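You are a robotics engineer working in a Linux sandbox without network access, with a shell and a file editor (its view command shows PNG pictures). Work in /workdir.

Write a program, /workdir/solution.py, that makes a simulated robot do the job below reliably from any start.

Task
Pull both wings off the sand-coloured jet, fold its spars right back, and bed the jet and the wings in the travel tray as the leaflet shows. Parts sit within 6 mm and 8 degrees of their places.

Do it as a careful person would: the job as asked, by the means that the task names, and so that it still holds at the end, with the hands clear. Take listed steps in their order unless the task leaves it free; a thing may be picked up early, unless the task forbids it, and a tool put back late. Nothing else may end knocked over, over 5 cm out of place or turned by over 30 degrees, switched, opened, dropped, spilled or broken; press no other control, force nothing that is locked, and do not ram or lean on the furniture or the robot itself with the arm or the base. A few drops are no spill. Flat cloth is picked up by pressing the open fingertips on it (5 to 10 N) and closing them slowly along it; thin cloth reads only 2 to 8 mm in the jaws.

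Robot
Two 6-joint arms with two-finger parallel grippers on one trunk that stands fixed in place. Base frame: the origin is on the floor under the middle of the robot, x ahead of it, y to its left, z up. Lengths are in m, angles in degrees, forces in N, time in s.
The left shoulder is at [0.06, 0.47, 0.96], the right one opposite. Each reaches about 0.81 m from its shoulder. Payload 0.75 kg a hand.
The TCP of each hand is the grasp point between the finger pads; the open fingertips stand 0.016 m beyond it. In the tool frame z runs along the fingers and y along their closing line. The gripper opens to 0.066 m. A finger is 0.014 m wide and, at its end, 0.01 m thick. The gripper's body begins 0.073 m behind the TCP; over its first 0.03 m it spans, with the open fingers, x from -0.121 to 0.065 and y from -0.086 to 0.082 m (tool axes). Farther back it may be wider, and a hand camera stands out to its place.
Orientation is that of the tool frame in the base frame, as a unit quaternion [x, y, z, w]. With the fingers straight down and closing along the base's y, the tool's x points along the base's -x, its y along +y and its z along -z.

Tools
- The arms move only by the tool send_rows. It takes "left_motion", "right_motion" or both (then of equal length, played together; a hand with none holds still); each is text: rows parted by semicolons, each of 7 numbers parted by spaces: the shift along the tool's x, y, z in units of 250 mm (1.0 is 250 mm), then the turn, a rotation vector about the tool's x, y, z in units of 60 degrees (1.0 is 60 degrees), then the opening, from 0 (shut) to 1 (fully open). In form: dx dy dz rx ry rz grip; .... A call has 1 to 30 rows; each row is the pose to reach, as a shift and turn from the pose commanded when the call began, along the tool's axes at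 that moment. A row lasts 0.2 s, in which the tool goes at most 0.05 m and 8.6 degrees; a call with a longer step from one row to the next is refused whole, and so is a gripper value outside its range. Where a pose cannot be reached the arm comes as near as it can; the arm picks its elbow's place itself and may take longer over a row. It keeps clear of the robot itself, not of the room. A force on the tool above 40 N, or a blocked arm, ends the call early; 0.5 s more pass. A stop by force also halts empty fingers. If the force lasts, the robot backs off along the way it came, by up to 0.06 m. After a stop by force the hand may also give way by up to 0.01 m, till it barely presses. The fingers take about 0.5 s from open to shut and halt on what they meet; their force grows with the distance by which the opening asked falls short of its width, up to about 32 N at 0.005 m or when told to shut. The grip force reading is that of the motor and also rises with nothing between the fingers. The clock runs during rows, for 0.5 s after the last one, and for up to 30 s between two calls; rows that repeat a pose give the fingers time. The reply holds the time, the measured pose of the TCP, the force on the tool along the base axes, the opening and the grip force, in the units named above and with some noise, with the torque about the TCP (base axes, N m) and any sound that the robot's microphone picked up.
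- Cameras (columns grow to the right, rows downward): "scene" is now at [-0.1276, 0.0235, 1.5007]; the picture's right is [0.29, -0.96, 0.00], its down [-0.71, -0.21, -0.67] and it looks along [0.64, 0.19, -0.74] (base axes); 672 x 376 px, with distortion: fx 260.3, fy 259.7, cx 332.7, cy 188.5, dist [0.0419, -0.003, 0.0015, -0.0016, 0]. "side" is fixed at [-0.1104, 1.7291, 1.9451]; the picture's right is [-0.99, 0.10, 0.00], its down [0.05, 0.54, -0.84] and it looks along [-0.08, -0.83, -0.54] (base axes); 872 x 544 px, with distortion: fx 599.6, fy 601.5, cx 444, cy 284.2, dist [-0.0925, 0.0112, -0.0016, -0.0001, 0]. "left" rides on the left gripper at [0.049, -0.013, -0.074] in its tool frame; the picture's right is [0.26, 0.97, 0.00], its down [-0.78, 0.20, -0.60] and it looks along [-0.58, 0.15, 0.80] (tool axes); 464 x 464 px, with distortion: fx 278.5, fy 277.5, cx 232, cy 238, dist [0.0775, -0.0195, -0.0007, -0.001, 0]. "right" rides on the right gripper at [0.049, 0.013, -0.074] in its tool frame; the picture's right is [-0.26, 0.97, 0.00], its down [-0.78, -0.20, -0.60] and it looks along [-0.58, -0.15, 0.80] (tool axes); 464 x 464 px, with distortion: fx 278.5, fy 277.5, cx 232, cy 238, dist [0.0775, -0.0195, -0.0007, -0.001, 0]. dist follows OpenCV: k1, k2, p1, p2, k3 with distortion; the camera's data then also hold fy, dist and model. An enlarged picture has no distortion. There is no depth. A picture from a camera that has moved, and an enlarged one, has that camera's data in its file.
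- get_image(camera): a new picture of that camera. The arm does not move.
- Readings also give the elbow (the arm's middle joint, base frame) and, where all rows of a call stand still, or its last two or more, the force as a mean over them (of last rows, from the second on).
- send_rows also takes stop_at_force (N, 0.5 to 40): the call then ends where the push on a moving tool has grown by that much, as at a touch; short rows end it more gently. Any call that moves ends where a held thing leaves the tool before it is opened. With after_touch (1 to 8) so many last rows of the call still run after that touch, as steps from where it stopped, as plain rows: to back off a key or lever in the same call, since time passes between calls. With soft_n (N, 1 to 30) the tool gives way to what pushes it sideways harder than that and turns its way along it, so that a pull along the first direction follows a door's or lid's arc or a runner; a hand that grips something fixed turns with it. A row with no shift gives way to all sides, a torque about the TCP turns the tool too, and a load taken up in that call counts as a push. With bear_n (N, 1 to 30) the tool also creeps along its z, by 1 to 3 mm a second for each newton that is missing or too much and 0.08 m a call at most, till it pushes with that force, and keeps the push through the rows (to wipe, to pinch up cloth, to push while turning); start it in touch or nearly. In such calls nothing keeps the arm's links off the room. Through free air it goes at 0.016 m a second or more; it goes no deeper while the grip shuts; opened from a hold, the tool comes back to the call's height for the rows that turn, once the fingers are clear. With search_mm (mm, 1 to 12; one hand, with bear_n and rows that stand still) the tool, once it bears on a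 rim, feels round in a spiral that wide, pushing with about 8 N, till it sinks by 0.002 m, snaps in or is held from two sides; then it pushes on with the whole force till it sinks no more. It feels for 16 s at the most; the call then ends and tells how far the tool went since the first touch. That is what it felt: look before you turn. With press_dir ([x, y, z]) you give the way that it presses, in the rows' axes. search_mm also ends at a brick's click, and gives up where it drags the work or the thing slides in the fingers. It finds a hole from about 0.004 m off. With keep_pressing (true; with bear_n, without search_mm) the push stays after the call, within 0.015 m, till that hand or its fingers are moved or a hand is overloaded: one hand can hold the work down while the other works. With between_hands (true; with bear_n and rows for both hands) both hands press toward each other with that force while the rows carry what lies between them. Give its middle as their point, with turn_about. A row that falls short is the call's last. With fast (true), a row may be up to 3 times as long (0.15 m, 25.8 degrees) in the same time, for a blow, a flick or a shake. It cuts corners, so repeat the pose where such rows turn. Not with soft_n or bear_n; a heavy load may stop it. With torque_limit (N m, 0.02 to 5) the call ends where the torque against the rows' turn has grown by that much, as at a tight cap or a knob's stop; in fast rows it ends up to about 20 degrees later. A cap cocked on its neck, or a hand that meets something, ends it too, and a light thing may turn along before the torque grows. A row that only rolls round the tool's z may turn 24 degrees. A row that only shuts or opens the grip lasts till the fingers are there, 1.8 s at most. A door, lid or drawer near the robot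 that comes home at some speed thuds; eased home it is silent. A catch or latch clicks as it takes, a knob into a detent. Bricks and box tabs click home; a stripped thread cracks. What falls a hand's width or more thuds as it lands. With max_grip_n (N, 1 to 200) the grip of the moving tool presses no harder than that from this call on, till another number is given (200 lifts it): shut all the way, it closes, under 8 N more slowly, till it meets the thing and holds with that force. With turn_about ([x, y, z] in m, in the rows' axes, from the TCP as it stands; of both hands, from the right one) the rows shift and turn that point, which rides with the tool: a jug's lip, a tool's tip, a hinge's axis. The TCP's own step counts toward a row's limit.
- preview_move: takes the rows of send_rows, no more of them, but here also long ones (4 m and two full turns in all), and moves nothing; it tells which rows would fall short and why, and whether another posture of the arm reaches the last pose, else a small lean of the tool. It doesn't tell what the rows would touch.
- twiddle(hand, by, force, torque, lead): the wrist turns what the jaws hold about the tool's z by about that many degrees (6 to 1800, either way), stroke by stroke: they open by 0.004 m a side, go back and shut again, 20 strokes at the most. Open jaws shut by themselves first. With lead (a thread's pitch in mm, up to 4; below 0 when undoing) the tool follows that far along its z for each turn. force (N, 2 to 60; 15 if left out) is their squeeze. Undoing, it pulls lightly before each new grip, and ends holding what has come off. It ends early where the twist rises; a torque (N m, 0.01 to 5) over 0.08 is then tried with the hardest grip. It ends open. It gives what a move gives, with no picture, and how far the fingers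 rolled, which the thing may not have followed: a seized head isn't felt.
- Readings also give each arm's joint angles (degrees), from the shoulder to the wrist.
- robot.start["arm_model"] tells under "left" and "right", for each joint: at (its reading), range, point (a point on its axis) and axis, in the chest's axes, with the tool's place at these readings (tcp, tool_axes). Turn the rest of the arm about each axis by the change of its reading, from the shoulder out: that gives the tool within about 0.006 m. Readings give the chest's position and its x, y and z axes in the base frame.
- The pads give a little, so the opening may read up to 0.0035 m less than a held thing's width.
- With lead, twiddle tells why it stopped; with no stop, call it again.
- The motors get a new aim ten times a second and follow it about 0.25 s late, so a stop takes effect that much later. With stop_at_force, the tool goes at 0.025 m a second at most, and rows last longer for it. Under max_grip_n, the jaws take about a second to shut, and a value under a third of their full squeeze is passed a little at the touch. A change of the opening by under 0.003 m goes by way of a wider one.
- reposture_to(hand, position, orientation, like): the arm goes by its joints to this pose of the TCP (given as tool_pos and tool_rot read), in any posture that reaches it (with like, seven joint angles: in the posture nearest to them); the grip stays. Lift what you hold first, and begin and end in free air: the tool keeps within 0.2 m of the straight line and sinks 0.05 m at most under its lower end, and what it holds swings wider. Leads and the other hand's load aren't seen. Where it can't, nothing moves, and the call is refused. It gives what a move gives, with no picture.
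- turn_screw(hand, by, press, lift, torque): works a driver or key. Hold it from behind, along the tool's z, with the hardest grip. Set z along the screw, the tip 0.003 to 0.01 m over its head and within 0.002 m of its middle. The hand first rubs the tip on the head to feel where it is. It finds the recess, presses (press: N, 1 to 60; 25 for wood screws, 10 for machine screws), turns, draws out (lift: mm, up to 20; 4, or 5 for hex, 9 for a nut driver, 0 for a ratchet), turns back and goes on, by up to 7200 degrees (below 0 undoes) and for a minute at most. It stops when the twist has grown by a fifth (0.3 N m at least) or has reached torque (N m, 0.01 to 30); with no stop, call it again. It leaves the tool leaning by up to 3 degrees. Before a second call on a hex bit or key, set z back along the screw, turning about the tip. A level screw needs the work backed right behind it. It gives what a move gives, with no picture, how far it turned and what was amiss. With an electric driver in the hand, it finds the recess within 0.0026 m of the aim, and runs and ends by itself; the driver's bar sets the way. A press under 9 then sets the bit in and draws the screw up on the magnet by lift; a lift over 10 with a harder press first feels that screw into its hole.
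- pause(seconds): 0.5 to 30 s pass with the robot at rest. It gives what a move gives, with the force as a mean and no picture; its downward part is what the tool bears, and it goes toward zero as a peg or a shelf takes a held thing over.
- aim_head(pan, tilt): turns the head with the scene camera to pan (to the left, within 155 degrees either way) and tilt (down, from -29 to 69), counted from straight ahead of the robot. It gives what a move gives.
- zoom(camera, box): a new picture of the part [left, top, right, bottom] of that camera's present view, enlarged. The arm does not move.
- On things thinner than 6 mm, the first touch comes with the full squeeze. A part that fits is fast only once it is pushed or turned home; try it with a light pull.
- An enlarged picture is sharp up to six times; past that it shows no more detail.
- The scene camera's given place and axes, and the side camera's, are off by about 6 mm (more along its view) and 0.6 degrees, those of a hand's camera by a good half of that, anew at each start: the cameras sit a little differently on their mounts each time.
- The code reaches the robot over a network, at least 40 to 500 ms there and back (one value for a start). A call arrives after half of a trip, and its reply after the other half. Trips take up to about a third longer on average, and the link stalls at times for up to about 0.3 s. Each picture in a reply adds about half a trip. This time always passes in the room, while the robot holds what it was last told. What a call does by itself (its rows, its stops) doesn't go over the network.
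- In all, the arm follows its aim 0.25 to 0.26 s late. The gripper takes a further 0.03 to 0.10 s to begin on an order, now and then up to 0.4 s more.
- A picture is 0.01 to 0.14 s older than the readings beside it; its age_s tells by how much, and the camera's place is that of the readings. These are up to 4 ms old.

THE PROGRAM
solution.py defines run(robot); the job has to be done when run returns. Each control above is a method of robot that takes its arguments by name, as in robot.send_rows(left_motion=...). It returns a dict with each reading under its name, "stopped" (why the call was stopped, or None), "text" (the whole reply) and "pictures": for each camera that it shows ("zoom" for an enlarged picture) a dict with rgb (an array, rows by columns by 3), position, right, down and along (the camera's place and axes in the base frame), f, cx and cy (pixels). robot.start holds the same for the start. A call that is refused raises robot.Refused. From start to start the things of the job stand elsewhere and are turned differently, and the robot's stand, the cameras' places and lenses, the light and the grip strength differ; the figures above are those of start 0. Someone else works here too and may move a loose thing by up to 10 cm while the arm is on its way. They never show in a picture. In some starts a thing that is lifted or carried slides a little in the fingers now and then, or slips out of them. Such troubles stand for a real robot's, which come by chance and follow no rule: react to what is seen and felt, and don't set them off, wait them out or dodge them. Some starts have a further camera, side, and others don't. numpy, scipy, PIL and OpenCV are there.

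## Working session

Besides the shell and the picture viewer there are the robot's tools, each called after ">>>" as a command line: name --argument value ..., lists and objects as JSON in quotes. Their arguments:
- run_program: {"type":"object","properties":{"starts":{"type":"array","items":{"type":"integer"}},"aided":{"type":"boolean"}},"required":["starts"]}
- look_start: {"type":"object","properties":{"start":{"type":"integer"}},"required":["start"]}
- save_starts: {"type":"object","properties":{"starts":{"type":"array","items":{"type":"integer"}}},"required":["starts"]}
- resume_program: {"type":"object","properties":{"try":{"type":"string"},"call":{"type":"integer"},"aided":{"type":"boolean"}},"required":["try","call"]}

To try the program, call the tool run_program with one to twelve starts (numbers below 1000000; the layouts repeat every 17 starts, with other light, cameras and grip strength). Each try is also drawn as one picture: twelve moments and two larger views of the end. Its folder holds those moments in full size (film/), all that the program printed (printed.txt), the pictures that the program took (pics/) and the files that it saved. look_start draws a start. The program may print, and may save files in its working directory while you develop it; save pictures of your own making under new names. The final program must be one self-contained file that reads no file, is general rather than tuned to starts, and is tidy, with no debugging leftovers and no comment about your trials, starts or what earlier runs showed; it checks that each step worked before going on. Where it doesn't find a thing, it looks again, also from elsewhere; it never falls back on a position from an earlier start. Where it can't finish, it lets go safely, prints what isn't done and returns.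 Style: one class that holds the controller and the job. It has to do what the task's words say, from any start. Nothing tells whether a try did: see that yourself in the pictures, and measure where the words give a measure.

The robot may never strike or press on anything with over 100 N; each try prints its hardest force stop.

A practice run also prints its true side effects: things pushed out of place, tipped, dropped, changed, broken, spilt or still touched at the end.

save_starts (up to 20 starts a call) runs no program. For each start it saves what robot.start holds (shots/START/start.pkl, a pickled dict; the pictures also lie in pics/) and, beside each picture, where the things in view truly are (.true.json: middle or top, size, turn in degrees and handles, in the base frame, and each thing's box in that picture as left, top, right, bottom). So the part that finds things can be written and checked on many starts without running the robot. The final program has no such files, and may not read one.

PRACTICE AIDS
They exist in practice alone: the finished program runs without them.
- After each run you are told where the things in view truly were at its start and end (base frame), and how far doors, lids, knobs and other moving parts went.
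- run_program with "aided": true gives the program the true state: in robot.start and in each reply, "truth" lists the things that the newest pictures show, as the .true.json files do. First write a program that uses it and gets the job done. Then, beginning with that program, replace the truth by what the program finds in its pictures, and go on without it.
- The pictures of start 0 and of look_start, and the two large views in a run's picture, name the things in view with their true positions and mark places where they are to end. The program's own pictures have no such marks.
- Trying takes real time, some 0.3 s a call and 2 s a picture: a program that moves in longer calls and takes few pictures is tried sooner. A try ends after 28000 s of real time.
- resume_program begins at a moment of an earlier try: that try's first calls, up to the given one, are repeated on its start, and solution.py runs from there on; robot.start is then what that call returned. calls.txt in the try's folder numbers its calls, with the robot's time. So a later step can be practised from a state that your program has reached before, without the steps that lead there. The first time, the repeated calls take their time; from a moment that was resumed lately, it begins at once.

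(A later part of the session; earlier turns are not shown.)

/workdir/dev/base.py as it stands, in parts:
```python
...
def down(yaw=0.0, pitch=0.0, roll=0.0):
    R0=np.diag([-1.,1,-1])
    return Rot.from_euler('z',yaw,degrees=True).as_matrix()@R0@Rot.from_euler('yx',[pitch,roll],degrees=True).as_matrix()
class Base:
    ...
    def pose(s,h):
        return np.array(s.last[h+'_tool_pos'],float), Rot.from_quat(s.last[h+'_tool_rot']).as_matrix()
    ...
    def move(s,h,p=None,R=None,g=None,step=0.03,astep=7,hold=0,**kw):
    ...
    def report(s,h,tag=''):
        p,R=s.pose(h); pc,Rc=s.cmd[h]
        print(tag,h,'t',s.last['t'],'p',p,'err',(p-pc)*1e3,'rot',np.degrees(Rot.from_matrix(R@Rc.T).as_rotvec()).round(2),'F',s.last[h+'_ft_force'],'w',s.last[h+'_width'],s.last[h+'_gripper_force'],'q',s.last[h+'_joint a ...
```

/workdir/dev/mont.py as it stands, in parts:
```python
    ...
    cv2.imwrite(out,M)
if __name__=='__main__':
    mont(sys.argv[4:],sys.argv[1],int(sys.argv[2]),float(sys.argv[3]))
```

View /workdir/v/a.png

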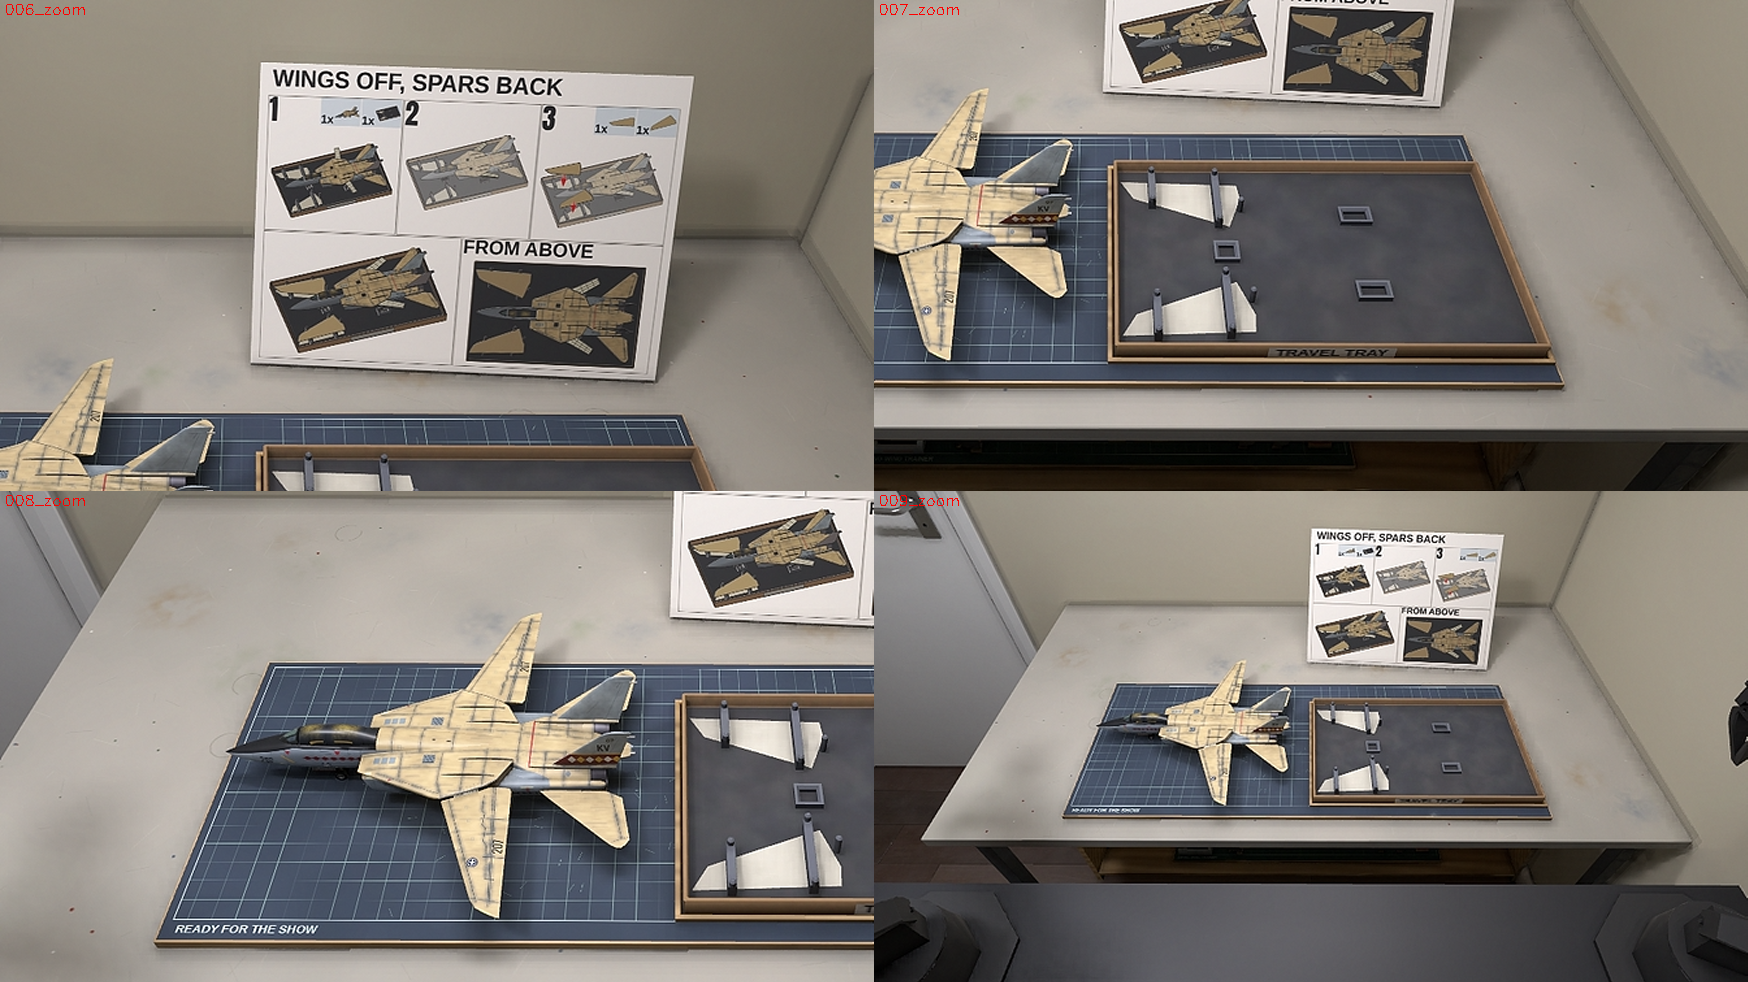

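View /workdir/v/b.png

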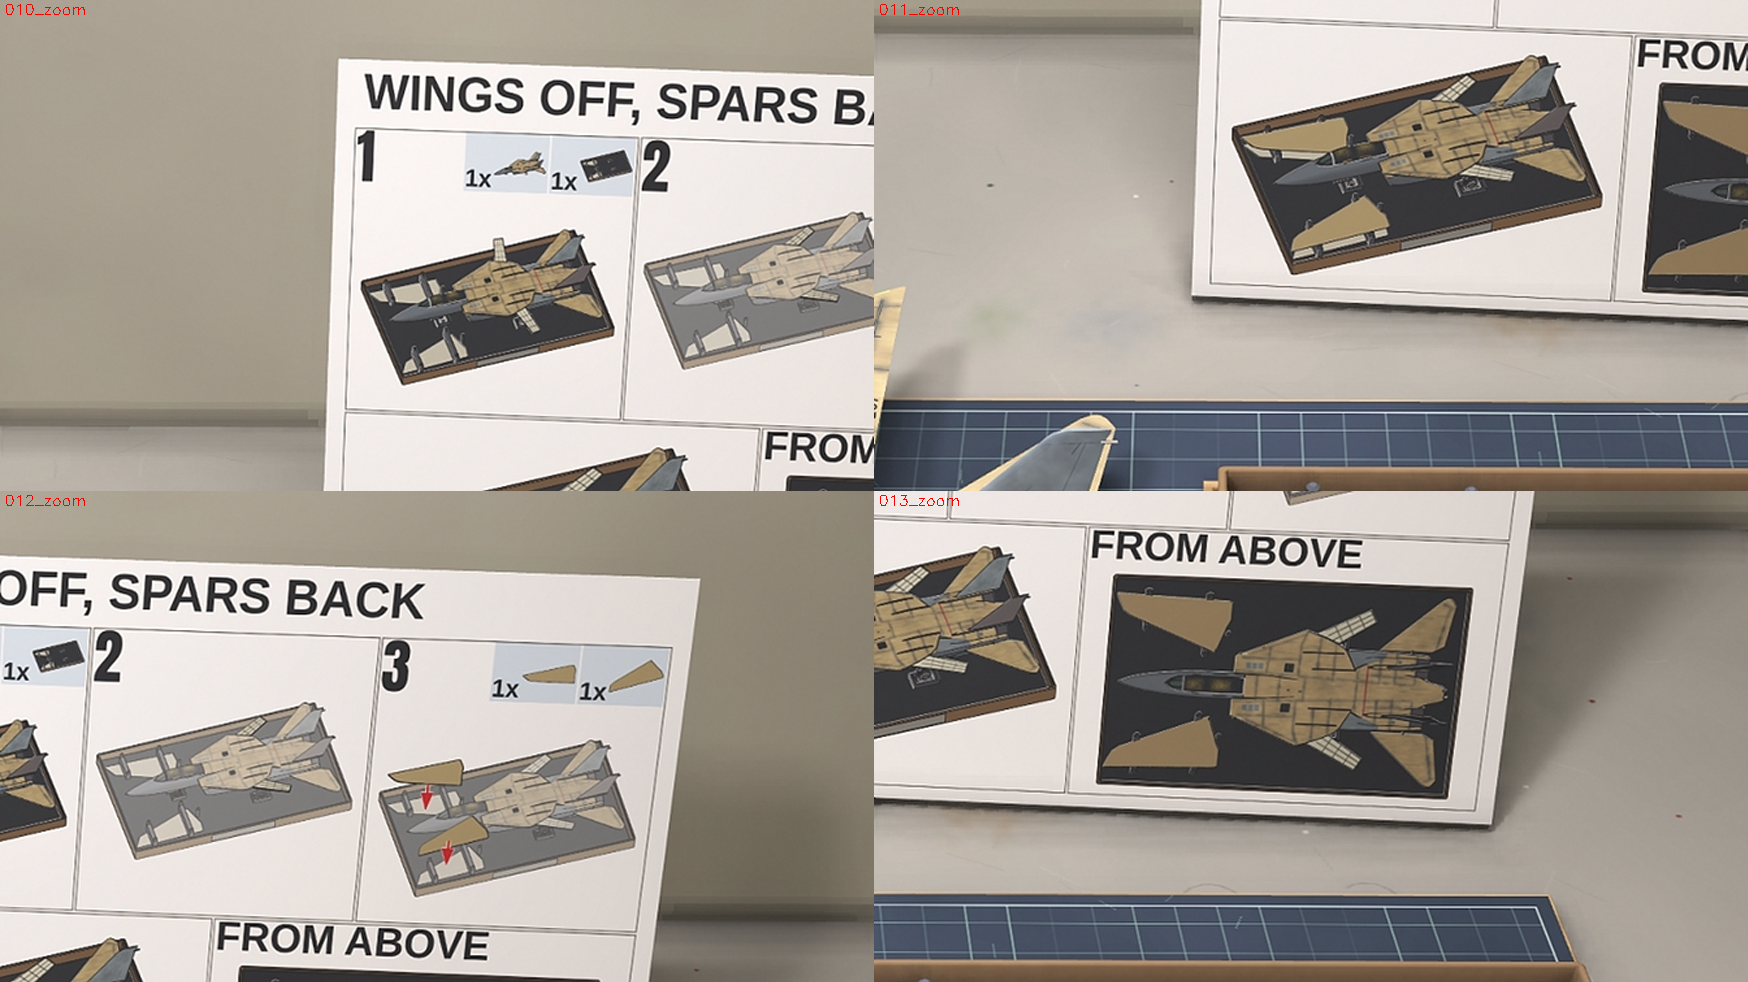

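```bash
cd /workdir; cat > dev/kin.py <<'E'
import numpy as np
from scipy.spatial.transform import Rotation as Rot
L1,L2,L3=0.3059,0.300,0.200
OFF=11.31
SH={'left':np.array([0.06,0.47,0.96]),'right':np.array([0.06,-0.47,0.96])}
def rx(a): c,s=np.cos(np.radians(a)),np.sin(np.radians(a)); return np.array([[1,0,0],[0,c,-s],[0,s,c]])
def ry(a): c,s=np.cos(np.radians(a)),np.sin(np.radians(a)); return np.array([[c,0,s],[0,1,0],[-s,0,c]])
def rz(a): c,s=np.cos(np.radians(a)),np.sin(np.radians(a)); return np.array([[c,-s,0],[s,c,0],[0,0,1]])
def fk(h,q):
    m=-1 if h=='left' else 1
    R=rz(m*q[0]); p=SH[h]+R@ry(q[1]+OFF)@[0,0,L1]
    R=R@ry(q[1]+q[3]); p=p+R@[0,0,L2]
    R=R@rz(m*q[4])@ry(q[5])@rz(m*q[6])
    return p+R@[0,0,L3],R
def ik(h,p,R):
    m=-1 if h=='left' else 1
    w=np.array(p)-R[:,2]*L3-SH[h]
    d=np.linalg.norm(w); a=np.degrees(np.arctan2(w[1],w[0]))
    if d>L1+L2: return None
    bend=np.degrees(np.arccos((d*d-L1*L1-L2*L2)/(2*L1*L2)))
    up=np.degrees(np.arctan2(np.hypot(w[0],w[1]),w[2])-np.arccos((d*d+L1*L1-L2*L2)/(2*d*L1)))
    M=(rz(a)@ry(up+bend)).T@R
    q6=np.degrees(np.arccos(M[2,2])); q5=np.degrees(np.arctan2(M[1,2],M[0,2])); q7=np.degrees(np.arctan2(M[2,1],-M[2,0]))
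    return np.array([m*a,up-OFF,0,bend+OFF,m*q5,q6,m*q7])
E
python3 -c "
import sys; sys.path.insert(0,'dev')
from kin import *
import pickle
np.set_printoptions(precision=4,suppress=True,linewidth=200)
for s in [0,1,9,15]:
    d=pickle.load(open(f'shots/{s}/start.pkl','rb'))
    for h in['left','right']:
        q=d[h+'_joint angles']; p,R=fk(h,q); Rm=Rot.from_quat(d[h+'_tool_rot']).as_matrix()
        print(s,h,q,p-d[h+'_tool_pos'],np.degrees(Rot.from_matrix(R@Rm.T).as_rotvec()),ik(h,d[h+'_tool_pos'],Rm).round(1))
for s in range(34):
    d=pickle.load(open(f'shots/{s}/start.pkl','rb'))
    o=[]
    for h in['left','right']:
        P=d['pictures'][h]; Rm=Rot.from_quat(d[h+'_tool_rot']).as_matrix()
        o+=[Rm.T@(P['position']-d[h+'_tool_pos']),(Rm.T@P['along']).round(2),P['f'],P['rgb'].shape[:2]]
    S=d['pictures']['scene']
    print(s,*o,S['position'],S['f'],'side' in d['pictures'],d['left_tool_pos'],d['right_tool_pos'],d['chest position'])
"
```

```text
0 left [20.5, 11.2, 0.0, 90.6, 0.0, 79.2, 20.4] [ 0.0004 -0.0001 -0.0007] [ 0.0048  0.0206 -0.1   ] [20.5 11.1  0.  90.6 -0.  79.3 20.5]
0 right [60.6, 16.0, 0.0, 65.2, 0.0, 99.6, 60.3] [ 0.0003  0.0006 -0.0005] [-0.0083  0.0512  0.0705] [60.6 15.8  0.  65.3 -0.  99.6 60.4]
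1 left [-48.6, 1.8, 0.0, 89.9, -0.1, 90.0, -48.5] [-0.0002  0.0001 -0.0007] [-0.0625  0.1688 -0.0172] [-48.6   1.7   0.   89.9  -0.   90.  -48.5]
1 right [52.1, 17.2, 0.0, 78.6, 0.1, 85.1, 51.9] [ 0.0001  0.0004 -0.0004] [0.0399 0.0601 0.0755] [52.1 17.1  0.  78.7  0.  85.1 52. ]
9 left [-47.5, 3.3, 0.0, 101.2, 0.0, 77.3, -47.4] [ 0.0002  0.0005 -0.0005] [-0.0658  0.0712 -0.0147] [-47.5   3.1   0.  101.3   0.   77.3 -47.4]
9 right [52.7, 19.8, 0.0, 66.3, 0.0, 94.8, 52.4] [ 0.0002  0.0005 -0.0002] [-0.0271 -0.026  -0.0435] [52.7 19.7  0.  66.4  0.  94.8 52.3]
15 left [-41.8, 3.3, 0.0, 101.4, -0.1, 76.9, -41.7] [ 0.0003  0.0003 -0.0003] [ 0.0378 -0.0024 -0.039 ] [-41.8   3.2   0.  101.4  -0.1  77.  -41.7]
15 right [50.9, 10.8, 0.0, 82.8, 0.0, 87.2, 50.7] [ 0.0002  0.0002 -0.0005] [-0.0472  0.047  -0.0292] [50.9 10.7  0.  82.9 -0.  87.2 50.7]
0 [ 0.0488 -0.0138 -0.0745] [-0.58  0.15  0.8 ] 278.5 (464, 464) [ 0.0489  0.0135 -0.073 ] [-0.57 -0.15  0.8 ] 278.5 (464, 464) [-0.1276  0.0235  1.5007] 260.3 True [0.4411, 0.3275, 0.982] [0.2728, -0.0925, 1.0782] [-0.0, -0.0001, 0.96]
1 [ 0.0484 -0.0122 -0.0747] [-0.58  0.15  0.8 ] 278.5 (464, 464) [ 0.0483  0.0121 -0.0732] [-0.58 -0.15  0.8 ] 278.5 (464, 464) [-0.1211 -0.0044  1.5059] 279.6 True [0.3002, 0.7427, 1.0498] [0.3307, -0.1219, 0.9989] [0.0, 0.0, 0.9598]
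2 [ 0.0495 -0.0131 -0.0748] [-0.58  0.15  0.8 ] 278.5 (464, 464) [ 0.0483  0.0135 -0.0733] [-0.58 -0.15  0.8 ] 278.5 (464, 464) [-0.1244 -0.0009  1.5004] 276.9 True [0.3432, 0.2382, 1.0763] [0.2802, -0.0644, 1.054] [-0.0, 0.0, 0.96]
3 [ 0.0492 -0.0141 -0.0744] [-0.58  0.15  0.8 ] 278.5 (464, 464) [ 0.0487  0.0134 -0.073 ] [-0.58 -0.15  0.8 ] 278.5 (464, 464) [-0.1299  0.016   1.4949] 259.0 True [0.3283, 0.1294, 1.0445] [0.3304, -0.123, 1.0246] [-0.0002, -0.0001, 0.9599]
4 [ 0.0486 -0.0118 -0.0746] [-0.58  0.15  0.8 ] 278.5 (464, 464) [ 0.0479  0.0125 -0.073 ] [-0.58 -0.15  0.8 ] 278.5 (464, 464) [-0.1352  0.026   1.4919] 299.9 True [0.3072, 0.1741, 1.0738] [0.3454, -0.0714, 1.0022] [-0.0, 0.0, 0.96]
5 [ 0.0472 -0.0129 -0.0747] [-0.58  0.15  0.8 ] 278.5 (464, 464) [ 0.0493  0.0122 -0.073 ] [-0.58 -0.15  0.8 ] 278.5 (464, 464) [-0.1231  0.0245  1.5083] 298.9 True [0.357, 0.2155, 1.0238] [0.2769, -0.0815, 1.0663] [-0.0001, 0.0004, 0.96]
6 [ 0.0489 -0.0136 -0.0744] [-0.58  0.15  0.8 ] 278.5 (464, 464) [ 0.0486  0.0138 -0.0733] [-0.58 -0.15  0.8 ] 278.5 (464, 464) [-0.1223  0.0099  1.5046] 242.5 True [0.3618, 0.2077, 1.0173] [0.3422, -0.0839, 1.0084] [0.0001, 0.0, 0.9599]
7 [ 0.0491 -0.0138 -0.0749] [-0.58  0.15  0.8 ] 278.5 (464, 464) [ 0.0487  0.0139 -0.073 ] [-0.58 -0.15  0.8 ] 278.5 (464, 464) [-0.1364  0.0207  1.4886] 243.1 True [0.367, 0.1993, 1.0159] [0.3481, -0.0511, 0.9585] [-0.0002, -0.0001, 0.9601]
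8 [ 0.0484 -0.0135 -0.0743] [-0.58  0.15  0.8 ] 278.5 (464, 464) [ 0.0489  0.0131 -0.0734] [-0.58 -0.15  0.8 ] 278.5 (464, 464) [-0.1321  0.0191  1.4931] 255.3 True [0.3549, 0.2197, 1.0495] [0.3267, -0.1332, 1.0395] [-0.0, -0.0001, 0.9602]
9 [ 0.0478 -0.0115 -0.0749] [-0.58  0.15  0.8 ] 278.5 (464, 464) [ 0.0483  0.0121 -0.0728] [-0.58 -0.16  0.8 ] 278.5 (464, 464) [-0.1348  0.0242  1.4917] 310.3 True [0.3039, 0.7359, 0.9815] [0.3351, -0.1092, 1.0425] [-0.0, 0.0002, 0.9599]
10 [ 0.0489 -0.0117 -0.0748] [-0.58  0.15  0.8 ] 278.5 (464, 464) [ 0.048   0.0127 -0.073 ] [-0.58 -0.15  0.8 ] 278.5 (464, 464) [-0.1288  0.0335  1.5042] 236.7 True [0.4131, 0.2281, 1.0097] [0.3311, -0.1211, 0.9996] [-0.0, -0.0, 0.9601]
11 [ 0.0486 -0.0139 -0.0742] [-0.58  0.15  0.8 ] 278.5 (464, 464) [ 0.0491  0.0135 -0.0731] [-0.58 -0.15  0.8 ] 278.5 (464, 464) [-0.1326  0.022   1.4934] 222.4 True [0.3546, 0.221, 1.0197] [0.342, -0.0856, 1.0365] [0.0001, 0.0, 0.96]
12 [ 0.0489 -0.012  -0.0745] [-0.58  0.15  0.8 ] 278.5 (464, 464) [ 0.048   0.0126 -0.0734] [-0.58 -0.15  0.8 ] 278.5 (464, 464) [-0.1447  0.0284  1.4834] 221.0 True [0.3568, 0.2182, 1.0689] [0.2755, -0.0856, 1.0817] [0.0002, 0.0001, 0.9599]
13 [ 0.0472 -0.0126 -0.0749] [-0.58  0.15  0.8 ] 278.5 (464, 464) [ 0.0491  0.0117 -0.0732] [-0.58 -0.15  0.8 ] 278.5 (464, 464) [-0.132   0.0079  1.4907] 245.8 True [0.3596, 0.2123, 1.0271] [0.3804, -0.1696, 0.9857] [-0.0002, -0.0001, 0.96]
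14 [ 0.048  -0.0118 -0.0746] [-0.58  0.15  0.8 ] 278.5 (464, 464) [ 0.0485  0.0121 -0.0728] [-0.58 -0.15  0.8 ] 278.5 (464, 464) [-0.1272  0.0079  1.4968] 281.0 True [0.4162, 0.2691, 1.0041] [0.2791, -0.0735, 1.0696] [-0.0001, 0.0, 0.9601]
15 [ 0.0499 -0.0125 -0.0745] [-0.58  0.15  0.8 ] 278.5 (464, 464) [ 0.0478  0.0135 -0.073 ] [-0.58 -0.15  0.8 ] 278.5 (464, 464) [-0.1227 -0.0202  1.5071] 227.7 True [0.3292, 0.7111, 0.9803] [0.3195, -0.1507, 1.0251] [0.0001, -0.0002, 0.9601]
16 [ 0.0475 -0.0122 -0.0743] [-0.58  0.15  0.8 ] 278.5 (464, 464) [ 0.0487  0.0122 -0.073 ] [-0.58 -0.15  0.8 ] 278.5 (464, 464) [-0.1253  0.0177  1.5018] 234.3 True [0.3826, 0.2752, 1.0255] [0.2749, -0.0885, 1.0591] [0.0, 0.0002, 0.9599]
17 [ 0.0479 -0.0135 -0.0745] [-0.58  0.15  0.8 ] 278.5 (464, 464) [ 0.0492  0.0128 -0.0736] [-0.58 -0.15  0.8 ] 278.5 (464, 464) [-0.1185 -0.0081  1.5114] 267.7 True [0.2853, 0.7534, 1.012] [0.2833, -0.0545, 1.0722] [0.0001, 0.0002, 0.9599]
18 [ 0.0477 -0.0138 -0.0745] [-0.58  0.15  0.8 ] 278.5 (464, 464) [ 0.0492  0.013  -0.0733] [-0.58 -0.15  0.8 ] 278.5 (464, 464) [-0.1222  0.0027  1.5039] 246.1 True [0.2991, 0.7419, 1.0121] [0.3308, -0.1223, 1.0423] [0.0, 0.0001, 0.96]
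19 [ 0.0476 -0.0123 -0.0744] [-0.58  0.15  0.8 ] 278.5 (464, 464) [ 0.0485  0.0119 -0.0727] [-0.58 -0.15  0.8 ] 278.5 (464, 464) [-0.1292  0.0115  1.4947] 258.9 True [0.2883, 0.7533, 1.0769] [0.3443, -0.0699, 0.9809] [-0.0001, -0.0001, 0.9599]
20 [ 0.0487 -0.0115 -0.0748] [-0.58  0.15  0.8 ] 278.5 (464, 464) [ 0.0477  0.0124 -0.0731] [-0.58 -0.15  0.8 ] 278.5 (464, 464) [-0.1243  0.0169  1.503 ] 259.3 True [0.2703, 0.1012, 1.0753] [0.3124, -0.1641, 1.082] [-0.0002, 0.0, 0.9599]
21 [ 0.0494 -0.0136 -0.0748] [-0.58  0.15  0.8 ] 278.5 (464, 464) [ 0.0486  0.0137 -0.0728] [-0.58 -0.15  0.8 ] 278.5 (464, 464) [-0.1338  0.0065  1.4885] 257.5 True [0.2934, 0.7468, 1.02] [0.3449, -0.075, 1.0275] [0.0001, -0.0001, 0.9599]
22 [ 0.0493 -0.0121 -0.0745] [-0.58  0.15  0.8 ] 278.5 (464, 464) [ 0.048   0.0132 -0.0729] [-0.58 -0.15  0.8 ] 278.5 (464, 464) [-0.1259  0.0091  1.4989] 288.0 True [0.4001, 0.2983, 1.0453] [0.2839, -0.0538, 1.0562] [-0.0001, 0.0001, 0.9598]
23 [ 0.0487 -0.0137 -0.0747] [-0.58  0.15  0.8 ] 278.5 (464, 464) [ 0.0493  0.0135 -0.0731] [-0.58 -0.15  0.8 ] 278.5 (464, 464) [-0.1399  0.0258  1.4868] 272.6 True [0.3578, 0.2152, 1.0497] [0.324, -0.1404, 1.0365] [-0.0, -0.0, 0.96]
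24 [ 0.0489 -0.0142 -0.0748] [-0.58  0.15  0.8 ] 278.5 (464, 464) [ 0.0488  0.0135 -0.0726] [-0.58 -0.15  0.8 ] 278.5 (464, 464) [-0.128   0.0223  1.4995] 277.7 True [0.3052, 0.1796, 1.069] [0.347, -0.0589, 0.9587] [0.0002, 0.0, 0.96]
25 [ 0.0486 -0.0117 -0.0744] [-0.58  0.15  0.8 ] 278.5 (464, 464) [ 0.0483  0.0126 -0.0727] [-0.58 -0.15  0.8 ] 278.5 (464, 464) [-0.1379  0.0299  1.4907] 231.2 True [0.3934, 0.2219, 1.0181] [0.2727, -0.0947, 1.0785] [0.0, 0.0001, 0.9599]
26 [ 0.0485 -0.0115 -0.0748] [-0.58  0.15  0.8 ] 278.5 (464, 464) [ 0.0479  0.0122 -0.0727] [-0.58 -0.15  0.8 ] 278.5 (464, 464) [-0.1223 -0.0005  1.5037] 254.3 True [0.4085, 0.2406, 1.0113] [0.3384, -0.0965, 1.0368] [-0.0001, 0.0, 0.9601]
27 [ 0.0494 -0.0121 -0.0745] [-0.58  0.15  0.8 ] 278.5 (464, 464) [ 0.0477  0.013  -0.073 ] [-0.58 -0.15  0.8 ] 278.5 (464, 464) [-0.1282  0.0009  1.4949] 269.2 True [0.3124, 0.7311, 1.0617] [0.3281, -0.13, 1.0191] [0.0002, -0.0, 0.9603]
28 [ 0.0477 -0.0144 -0.0747] [-0.58  0.16  0.8 ] 278.5 (464, 464) [ 0.0492  0.0133 -0.0725] [-0.58 -0.15  0.8 ] 278.5 (464, 464) [-0.1403  0.0263  1.4866] 289.8 True [0.4447, 0.2774, 0.9917] [0.2755, -0.0858, 1.0776] [0.0002, 0.0001, 0.96]
29 [ 0.0477 -0.012  -0.0748] [-0.58  0.15  0.8 ] 278.5 (464, 464) [ 0.0486  0.0124 -0.073 ] [-0.58 -0.15  0.8 ] 278.5 (464, 464) [-0.1275  0.0149  1.4979] 297.9 True [0.3223, 0.1449, 1.0331] [0.3312, -0.1206, 0.9828] [-0.0, -0.0001, 0.9601]
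30 [ 0.0485 -0.0136 -0.0744] [-0.58  0.15  0.8 ] 278.5 (464, 464) [ 0.0493  0.0134 -0.0734] [-0.58 -0.15  0.8 ] 278.5 (464, 464) [-0.1365 -0.0084  1.4859] 235.6 True [0.3899, 0.2079, 1.0166] [0.3373, -0.103, 1.0127] [-0.0, 0.0001, 0.96]
31 [ 0.0488 -0.0138 -0.0747] [-0.58  0.15  0.8 ] 278.5 (464, 464) [ 0.0489  0.0136 -0.0728] [-0.58 -0.15  0.8 ] 278.5 (464, 464) [-0.135  -0.0046  1.4871] 245.8 True [0.2807, 0.7583, 1.0633] [0.2833, -0.0573, 1.0762] [0.0001, 0.0001, 0.96]
32 [ 0.0477 -0.0126 -0.0745] [-0.58  0.15  0.8 ] 278.5 (464, 464) [ 0.049   0.0125 -0.0728] [-0.58 -0.15  0.8 ] 278.5 (464, 464) [-0.125   0.007   1.4998] 275.4 True [0.3293, 0.7109, 0.9842] [0.3782, -0.1754, 0.9872] [-0.0003, 0.0001, 0.9599]
33 [ 0.0488 -0.0138 -0.0744] [-0.58  0.15  0.8 ] 278.5 (464, 464) [ 0.0488  0.0135 -0.0733] [-0.58 -0.15  0.8 ] 278.5 (464, 464) [-0.1298  0.0326  1.5021] 275.8 True [0.4641, 0.3035, 0.9814] [0.3479, -0.0546, 0.9955] [-0.0001, -0.0002, 0.9599]
```

```bash
cd /workdir; cat > dev/base2.py <<'E'
def okq(q):
    return q is not None and -100<q[1]<66 and 22<q[3]<170 and abs(q[4])<100 and 8<q[5]<122 and abs(q[6])<170
CAM={'left':np.array([0.0486,-0.013,-0.0745]),'right':np.array([0.0486,0.013,-0.073])}
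def look_pose(h,P,az,el,D,ang=22):
    # camera looks at P from azimuth az (direction of view), elevation el; view ray is `ang` deg from tool z towards -x
    d=rz(az)@np.array([np.cos(np.radians(el)),0,-np.sin(np.radians(el))])
    R=rz(az)@ry(-(90-el-ang))@np.diag([-1.,1,-1])
    return np.array(P)-D*d-R@CAM[h],R
class Rec(Base):
    def __init__(s,robot):
        super().__init__(robot); s.log=[]
    def pic(s,cam,box=None,tag=''):
        r=s.r.get_image(camera=cam) if box is None else s.r.zoom(camera=cam,box=[float(b) for b in box])
        p=dict(list(r['pictures'].values())[0]); p['cam']=cam; p['tag']=tag; p['zoom']=box is not None
        p['read']={k:v for k,v in s.last.items() if k not in('pictures','text')}; p['truth']=r.get('truth')
        s.log.append(p); return p
    def zoom_at(s,cam,pic,P,w,tag=''):
        d=np.array(P)-pic['position']; z=d@pic['along']
        u,v=pic['cx']+pic['f']*d@pic['right']/z,pic['cy']+pic['f']*d@pic['down']/z
        H,W=pic['rgb'].shape[:2]; a=w*pic['f']/z; b=a*H/W
        u=np.clip(u,a,W-a); v=np.clip(v,b,H-b)
        return s.pic(cam,[u-a,v-b,u+a,v+b],tag)
    def save(s,name='log.pkl'):
        pickle.dump(s.log,open(name,'wb'))
    def goj(s,h,p,R,g=None):
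        # joint-interpolated move
        p0,R0=s.cmd[h]; q0=ik(h,p0,R0); q1=ik(h,p,R)
        if g is not None: s.g[h]=g
        n=int(max(np.abs(q1-q0).max()/5,np.linalg.norm(p-p0)/0.03,2))+1
        way=[]
        for k in range(1,n+1):
            a=k/n; Rk=fk(h,q0+(q1-q0)*a)[1]; way.append((p0+(p-p0)*a,Rk))
        s.follow(h,way)
    def follow(s,h,way,**kw):
        while way:
            part,way=way[:30],way[30:]
            p0,R0=s.cmd[h]
            rows='; '.join(' '.join('%.5f'%v for v in[*(R0.T@(p-p0)/0.25),*(np.degrees(Rot.from_matrix(R0.T@R).as_rotvec())/60),s.g[h]]) for p,R in part)
            s.last=s.r.send_rows(**{h+'_motion':rows},**kw); s.cmd[h]=part[-1]
            if s.last['stopped']:
                print('STOP',s.last['stopped']); s.cmd[h]=s.pose(h); break
        return s.last
E
cat dev/base.py dev/kin.py dev/base2.py > solution.py; cat >> solution.py <<'E'
def run(robot):
    b=Rec(robot)
    T={t['name']:t for t in robot.start['truth']} if isinstance(robot.start['truth'],list) else {t['name']:t for t in robot.start['truth']['things']}
    b.move('right',[0.25,-0.55,1.05],down(0)); b.move('left',[0.25,0.6,1.05],down(0))
    robot.aim_head(pan=0,tilt=48)
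    sc=b.pic('scene')
    J=np.array(T['sand-coloured jet']['centre']); B=np.array(T['travel board']['centre']); Tr=np.array(T['travel tray']['centre'])
    b.zoom_at('scene',sc,B,0.52,'board')
    b.zoom_at('scene',sc,B+[0,0.2,0],0.3,'mat')
    b.zoom_at('scene',sc,Tr,0.27,'tray')
    for h,targets in (('left',[(J,az,el,D) for el,D in((80,0.33),(50,0.3),(28,0.3)) for az in(-150,-110,-70,-30,10,50,90,130)]),
                      ('right',[(Tr+[0,0.1,0],az,el,D) for el,D in((80,0.26),(50,0.28)) for az in(-90,-30,20,60,100,140,180)])):
        for P,az,el,D in targets:
            p,R=look_pose(h,P,az,el,D)
            q=ik(h,p,R)
            if not okq(q) or p[2]<0.83 or (p[0]>B[0]+0.1 and p[1]<0.1): print('skip',h,az,el); continue
            up=b.cmd[h][0].copy()
            if up[2]<0.92: b.move(h,up+[0,0,0.92-up[2]])
            pp=p.copy(); pp[2]=max(p[2],0.92)
            if not okq(ik(h,pp,R)): continue
            b.goj(h,pp,R); b.move(h,p,R,hold=2); b.report(h,f'{az} {el}')
            pic=b.pic(h,tag=f'{az} {el}')
            b.zoom_at(h,pic,P,0.16 if h=='left' else 0.12,f'{az} {el}')
        up=b.cmd[h][0].copy(); up[2]=max(up[2],0.95); b.move(h,up)
        b.goj(h,np.array([0.25,0.6 if h=='left' else -0.55,1.05]),down(0))
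    b.save()
E
```

```text
(no output)
```

>>> run_program --starts '[4]' --aided true

```text
start 4: the program ran to its end; ended at 217 s after 144 calls; force stops 0; side effects: none; picture: runs/005_start4/film.png
truly, at the start (base frame, m): sand-coloured jet middle [0.497, 0.278, 0.8], turned -133.0 degrees; sand-coloured port wing middle [0.347, 0.118, 0.753], turned -101.0 degrees; sand-coloured starboard wing middle [0.585, 0.119, 0.753], turned -90.0 degrees; travel board middle [0.455, -0.05, 0.747], turned -90.0 degrees; port stub spar middle [0.405, 0.298, 0.797], turned to 0.0 degrees (shut 48.0, open 0.0); travel tray middle [0.435, -0.265, 0.763], turned -90.0 degrees; starboard stub spar middle [0.524, 0.187, 0.797], turned to 0.0 degrees (shut 48.0, open 0.0)
truly, at the end (base frame, m): sand-coloured jet middle [0.497, 0.278, 0.8], turned -133.0 degrees; sand-coloured port wing middle [0.347, 0.118, 0.753], turned -101.0 degrees; sand-coloured starboard wing middle [0.585, 0.119, 0.753], turned -90.0 degrees; port stub spar middle [0.405, 0.298, 0.797], turned to 0.0 degrees (shut 48.0, open 0.0); travel tray middle [0.435, -0.265, 0.763], turned -90.0 degrees
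truly, parts that move: port stub spar turns from 48 (shut) to 0 (open) degrees: 0 at the start, 0 to 0 on the way, 0 at the end; starboard stub spar turns from 48 (shut) to 0 (open) degrees: 0 at the start, 0 to 0 on the way, 0 at the end
94] rot [-0.9  -0.37  0.28] F [0.7, -0.6, 1.6] w 0.066 0.0 q [60.7, -4.4, 0.0, 134.5, -53.9, 48.6, 108.0]
50 28 left t 131.1 p [0.3709 0.1457 0.9194] err [-0.5895 -2.9468  4.3894] rot [-0.23 -0.05 -0.26] F [-0.8, 1.2, 1.3] w 0.066 0.1 q [61.6, 30.2, 0.0, 82.6, -36.9, 85.1, 120.6]
skip left 90 28
skip left 130 28
-90 80 right t 148.7 p [ 0.419  -0.1551  0.9389] err [-3.     -2.8881  1.3593] rot [ 0.18  0.   -0.  ] F [-3.6, -3.2, -0.1] w 0.066 0.1 q [37.2, 21.0, 0.0, 85.4, 10.6, 66.5, 123.5]
-30 80 right t 154.1 p [ 0.4151 -0.1688  0.9395] err [-2.3252  1.0643  1.9593] rot [ 0.32 -0.07 -0.12] F [-4.1, -2.8, -0.6] w 0.066 0.2 q [35.5, 26.7, 0.0, 76.2, 11.3, 82.1, 63.5]
20 80 right t 158.9 p [ 0.4267 -0.1826  0.9389] err [-0.7294 -1.0102  1.3593] rot [ 0.43  0.08 -0.36] F [-4.1, -2.5, -0.5] w 0.066 0.1 q [36.4, 31.8, 0.0, 67.6, 3.9, 91.9, 16.5]
60 80 right t 163.5 p [ 0.4388 -0.1831  0.9382] err [-1.0643 -0.5252  0.6593] rot [ 0.52  0.19 -0.63] F [-4.2, -3.2, 0.0] w 0.066 0.0 q [38.7, 33.8, 0.0, 64.4, -3.8, 93.0, -20.6]
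100 80 right t 167.9 p [ 0.4496 -0.1757  0.9296] err [-0.4231 -0.3636 -7.9407] rot [-0.06  1.06 -0.65] F [4.8, 4.8, 0.1] w 0.066 0.1 q [41.0, 33.7, 0.0, 66.1, -9.7, 87.4, -57.4]
140 80 right t 172.4 p [ 0.4531 -0.162   0.9295] err [-0.0525  1.2615 -8.0407] rot [-0.31  0.87 -0.16] F [4.3, 4.0, -0.3] w 0.066 0.1 q [42.7, 30.2, 0.0, 72.2, -11.9, 77.2, -94.7]
180 80 right t 176.8 p [ 0.446  -0.1517  0.93  ] err [-1.7881  0.3    -7.5407] rot [-0.46  0.86 -0.05] F [4.1, 3.6, 0.5] w 0.066 0.1 q [42.7, 25.6, 0.0, 79.7, -8.6, 67.1, -134.5]
skip right -90 50
-30 50 right t 189.8 p [ 0.3322 -0.1186  0.918 ] err [ 0.0028  2.0579 -5.0835] rot [-0.27  0.2   0.13] F [2.1, 4.1, -1.5] w 0.066 0.0 q [60.2, 20.8, 0.0, 90.9, -19.1, 69.6, 96.9]
20 50 right t 195.1 p [ 0.334  -0.2135  0.9216] err [-0.9516  1.749  -1.4835] rot [-0.02  0.24 -0.28] F [2.7, 2.9, -1.6] w 0.066 0.0 q [47.4, 0.0, 0.0, 119.6, -11.4, 45.1, 34.6]
60 50 right t 201.1 p [ 0.3866 -0.2663  0.9246] err [-4.0579  1.5028  1.5165] rot [0.36 0.26 0.  ] F [-2.6, -0.8, 0.1] w 0.066 0.0 q [26.7, 1.7, 0.0, 116.9, 14.0, 47.1, -41.6]
100 50 right t 206.2 p [ 0.465  -0.2703  0.923 ] err [-2.1123  1.9541 -0.0835] rot [ 0.59  0.28 -0.03] F [-2.1, -0.3, 0.9] w 0.066 0.1 q [18.2, 20.1, 0.0, 91.1, 20.0, 67.5, -89.3]
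140 50 right t 210.8 p [ 0.5273 -0.2254  0.9238] err [-1.2411  1.12    0.7165] rot [ 0.77  0.12 -0.51] F [-7.1, -2.6, -1.9] w 0.066 0.0 q [21.4, 44.6, 0.0, 48.9, 16.6, 94.8, -118.0]
skip right 180 50
```

```bash
cd /workdir; ls runs/005_start4 runs/005_start4/pics | tr '\n' ' '; cat runs/005_start4/printed.txt | cut -c1-140 | head -30; cat > dev/showlog.py <<'E'
import pickle,sys,cv2,numpy as np
def grid(ims,cols,out,scale=1,labels=None):
    ims=[cv2.resize(i,None,fx=scale,fy=scale,interpolation=cv2.INTER_CUBIC if scale>1 else cv2.INTER_AREA) if scale!=1 else i.copy() for i in ims]
    H=max(i.shape[0] for i in ims); W=max(i.shape[1] for i in ims)
    rows=(len(ims)+cols-1)//cols
    M=np.zeros((rows*H,cols*W,3),np.uint8)
    for k,i in enumerate(ims):
        if labels: cv2.putText(i,str(labels[k]),(4,14),0,0.5,(255,0,0),1)
        M[k//cols*H:k//cols*H+i.shape[0],k%cols*W:k%cols*W+i.shape[1]]=i
    cv2.imwrite(out,M[...,::-1])
if __name__=='__main__':
    L=pickle.load(open(sys.argv[1],'rb'))
    idx=eval(sys.argv[5])
    grid([L[i]['rgb'] for i in idx],int(sys.argv[3]),sys.argv[2],float(sys.argv[4]),[f"{i} {L[i]['tag']}" for i in idx])
E
```

```text
runs/005_start4: calls.txt film film.png log.pkl pics printed.txt solution.py  runs/005_start4/pics: 000_left.json 000_left.png 000_right.json 000_right.png 000_scene.json 000_scene.png 000_side.json 000_side.png 005_scene.json 005_scene.png 006_zoom.json 006_zoom.png 007_zoom.json 007_zoom.png 008_zoom.json 008_zoom.png 012_left.json 012_left.png 013_zoom.json 013_zoom.png 017_left.json 017_left.png 018_zoom.json 018_zoom.png 021_left.json 021_left.png 022_zoom.json 022_zoom.png 026_left.json 026_left.png 027_zoom.json 027_zoom.png 031_left.json 031_left.png 032_zoom.json 032_zoom.png 035_left.json 035_left.png 036_zoom.json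 036_zoom.png 040_left.json 040_left.png 041_zoom.json 041_zoom.png 045_left.json 045_left.png 046_zoom.json 046_zoom.png 052_left.json 052_left.png 053_zoom.json 053_zoom.png 057_left.json 057_left.png 058_zoom.json 058_zoom.png 062_left.json 062_left.png 063_zoom.json 063_zoom.png 067_left.json 067_left.png 068_zoom.json 068_zoom.png 071_left.json 071_left.png 072_zoom.json 072_zoom.png 076_left.json 076_left.png 077_zoom.json 077_zoom.png 084_left.json 084_left.png 085_zoom.json 085_zoom.png 090_left.json 090_left.png 091_zoom.json 091_zoom.png 096_left.json 096_left.png 097_zoom.json 097_zoom.png 103_left.json 103_left.png 104_zoom.json 104_zoom.png 109_left.json 109_left.png 110_zoom.json 110_zoom.png 118_right.json 118_right.png 119_zoom.json 119_zoom.png 122_right.json 122_right.png 123_zoom.json 123_zoom.png 127_right.json 127_right.png 128_zoom.json 128_zoom.png 131_right.json 131_right.png 132_zoom.json 132_zoom.png 136_right.json 136_right.png 137_zoom.json 137_zoom.png 140_right.json 140_right.png 141_zoom.json 141_zoom.png 145_right.json 145_right.png 146_zoom.json 146_zoom.png 151_right.json 151_right.png 152_zoom.json 152_zoom.png 155_right.json 155_right.png 156_zoom.json 156_zoom.png 160_right.json 160_right.png 161_zoom.json 161_zoom.png 164_right.json 164_right.png 165_zoom.json 165_zoom.png 169_right.json 169_right.png 170_zoom.json 170_zoom.png -150 80 left t 16.5 p [0.5238 0.2809 1.0422] err [-1.5718  1.5307  0.1899] rot [-0.52  0.44  0.4 ] F [-4.0, 1.4, -1.8] w 0.066 0.1 q [25.9, 
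-110 80 left t 21.0 p [0.5169 0.2951 1.041 ] err [-0.9538 -2.186  -1.0101] rot [-0.41  0.25 -0.37] F [-6.3, 2.3, -2.4] w 0.066 0.0 q [25.6, 
-70 80 left t 25.4 p [0.5001 0.3039 1.0414] err [-0.4782 -2.2785 -0.6101] rot [-0.62 -0.05 -0.33] F [-1.2, 1.4, 0.9] w 0.066 0.1 q [24.1, 29
-30 80 left t 30.1 p [0.4829 0.3002 1.0412] err [ 1.2718 -1.686  -0.8101] rot [-0.42  0.37 -0.39] F [2.0, -0.6, 0.7] w 0.066 0.0 q [22.4, 29
10 80 left t 34.7 p [0.4707 0.2845 1.0333] err [ 0.8291 -1.917  -8.7101] rot [ 0.2   1.38 -0.35] F [5.6, -2.9, 2.5] w 0.066 0.1 q [21.5, 27.
50 80 left t 39.1 p [0.473  0.2657 1.0333] err [ 2.1924 -1.3095 -8.7101] rot [-0.08  1.24 -0.37] F [6.7, -1.3, -0.2] w 0.066 0.1 q [21.2, 24
90 80 left t 43.6 p [0.4848 0.2527 1.0337] err [ 0.8    -0.0447 -8.3101] rot [-0.1   1.53 -0.16] F [3.7, -1.2, -0.2] w 0.066 0.0 q [22.2, 21
130 80 left t 48.2 p [0.5054 0.2505 1.0324] err [ 2.1248  0.203  -9.6101] rot [-0.08  1.14 -0.03] F [6.2, -2.2, 1.3] w 0.066 0.0 q [23.9, 20
skip left -150 50
-110 50 left t 62.4 p [0.5511 0.3878 0.9721] err [-0.3874 -1.8933 -1.8778] rot [-0.47  0.69  0.36] F [-4.6, 0.2, -1.4] w 0.066 0.0 q [2.5, 3
-70 50 left t 66.8 p [0.4655 0.3963 0.9677] err [-1.4447 -2.2859 -6.2778] rot [-0.59  0.94 -0.45] F [3.7, -0.7, 0.3] w 0.066 0.0 q [2.0, 8.3
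-30 50 left t 72.0 p [0.3967 0.3519 0.9712] err [ 0.2348  0.8451 -2.7778] rot [-0.45  0.85  0.08] F [3.9, 0.2, 0.2] w 0.066 0.2 q [16.7, -8.
10 50 left t 77.8 p [0.3719 0.2697 0.9733] err [-1.1271  0.3592 -0.6778] rot [-0.36  0.29  0.17] F [-0.9, 2.2, -1.3] w 0.066 0.1 q [39.9, -2
50 50 left t 82.4 p [0.4053 0.1925 0.974 ] err [-2.2973  0.8216  0.0222] rot [-0.07  0.45 -0.14] F [-2.6, 3.1, -0.5] w 0.066 0.0 q [46.6, 18
90 50 left t 87.8 p [0.4835 0.1519 0.9744] err [-0.5    -2.5068  0.4222] rot [-0.1   0.41 -0.51] F [-3.8, 3.8, -0.4] w 0.066 0.1 q [41.8, 55
skip left 130 50
skip left -150 28
-110 28 left t 101.2 p [0.5716 0.4394 0.9175] err [ 0.9001 -3.0793  2.4894] rot [-0.52 -0.04  0.1 ] F [0.3, -0.4, 1.8] w 0.066 0.1 q [-9.4, 
-70 28 left t 107.8 p [0.447  0.448  0.9111] err [-0.7321 -3.3718 -3.9106] rot [-1.02  0.65 -0.37] F [2.7, 0.8, 0.2] w 0.066 0.1 q [-16.3, 1
-30 28 left t 113.8 p [0.3472 0.3767 0.916 ] err [-0.6173 -2.4418  0.9894] rot [-0.84 -0.21  0.25] F [0.1, 0.8, 1.1] w 0.066 0.2 q [8.9, -20
10 28 left t 125.1 p [0.3174 0.2586 0.918 ] err [-0.3068 -0.9863  2.9894] rot [-0.9  -0.37  0.28] F [0.7, -0.6, 1.6] w 0.066 0.0 q [60.7, -4
50 28 left t 131.1 p [0.3709 0.1457 0.9194] err [-0.5895 -2.9468  4.3894] rot [-0.23 -0.05 -0.26] F [-0.8, 1.2, 1.3] w 0.066 0.1 q [61.6, 30
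skip left 90 28
skip left 130 28
-90 80 right t 148.7 p [ 0.419  -0.1551  0.9389] err [-3.     -2.8881  1.3593] rot [ 0.18  0.   -0.  ] F [-3.6, -3.2, -0.1] w 0.066 0.1 q [3
-30 80 right t 154.1 p [ 0.4151 -0.1688  0.9395] err [-2.3252  1.0643  1.9593] rot [ 0.32 -0.07 -0.12] F [-4.1, -2.8, -0.6] w 0.066 0.2 q [3
20 80 right t 158.9 p [ 0.4267 -0.1826  0.9389] err [-0.7294 -1.0102  1.3593] rot [ 0.43  0.08 -0.36] F [-4.1, -2.5, -0.5] w 0.066 0.1 q [36
60 80 right t 163.5 p [ 0.4388 -0.1831  0.9382] err [-1.0643 -0.5252  0.6593] rot [ 0.52  0.19 -0.63] F [-4.2, -3.2, 0.0] w 0.066 0.0 q [38.
100 80 right t 167.9 p [ 0.4496 -0.1757  0.9296] err [-0.4231 -0.3636 -7.9407] rot [-0.06  1.06 -0.65] F [4.8, 4.8, 0.1] w 0.066 0.1 q [41.0
140 80 right t 172.4 p [ 0.4531 -0.162   0.9295] err [-0.0525  1.2615 -8.0407] rot [-0.31  0.87 -0.16] F [4.3, 4.0, -0.3] w 0.066 0.1 q [42.
```

```bash
cd /workdir; python3 dev/showlog.py runs/005_start4/log.pkl v/a.png 4 1 "range(4,42,2)[:12]"; python3 dev/showlog.py runs/005_start4/log.pkl v/b.png 3 1.4 "[25,29,33,35,37,39,41,31,21]"
```

```text
(no output)
```

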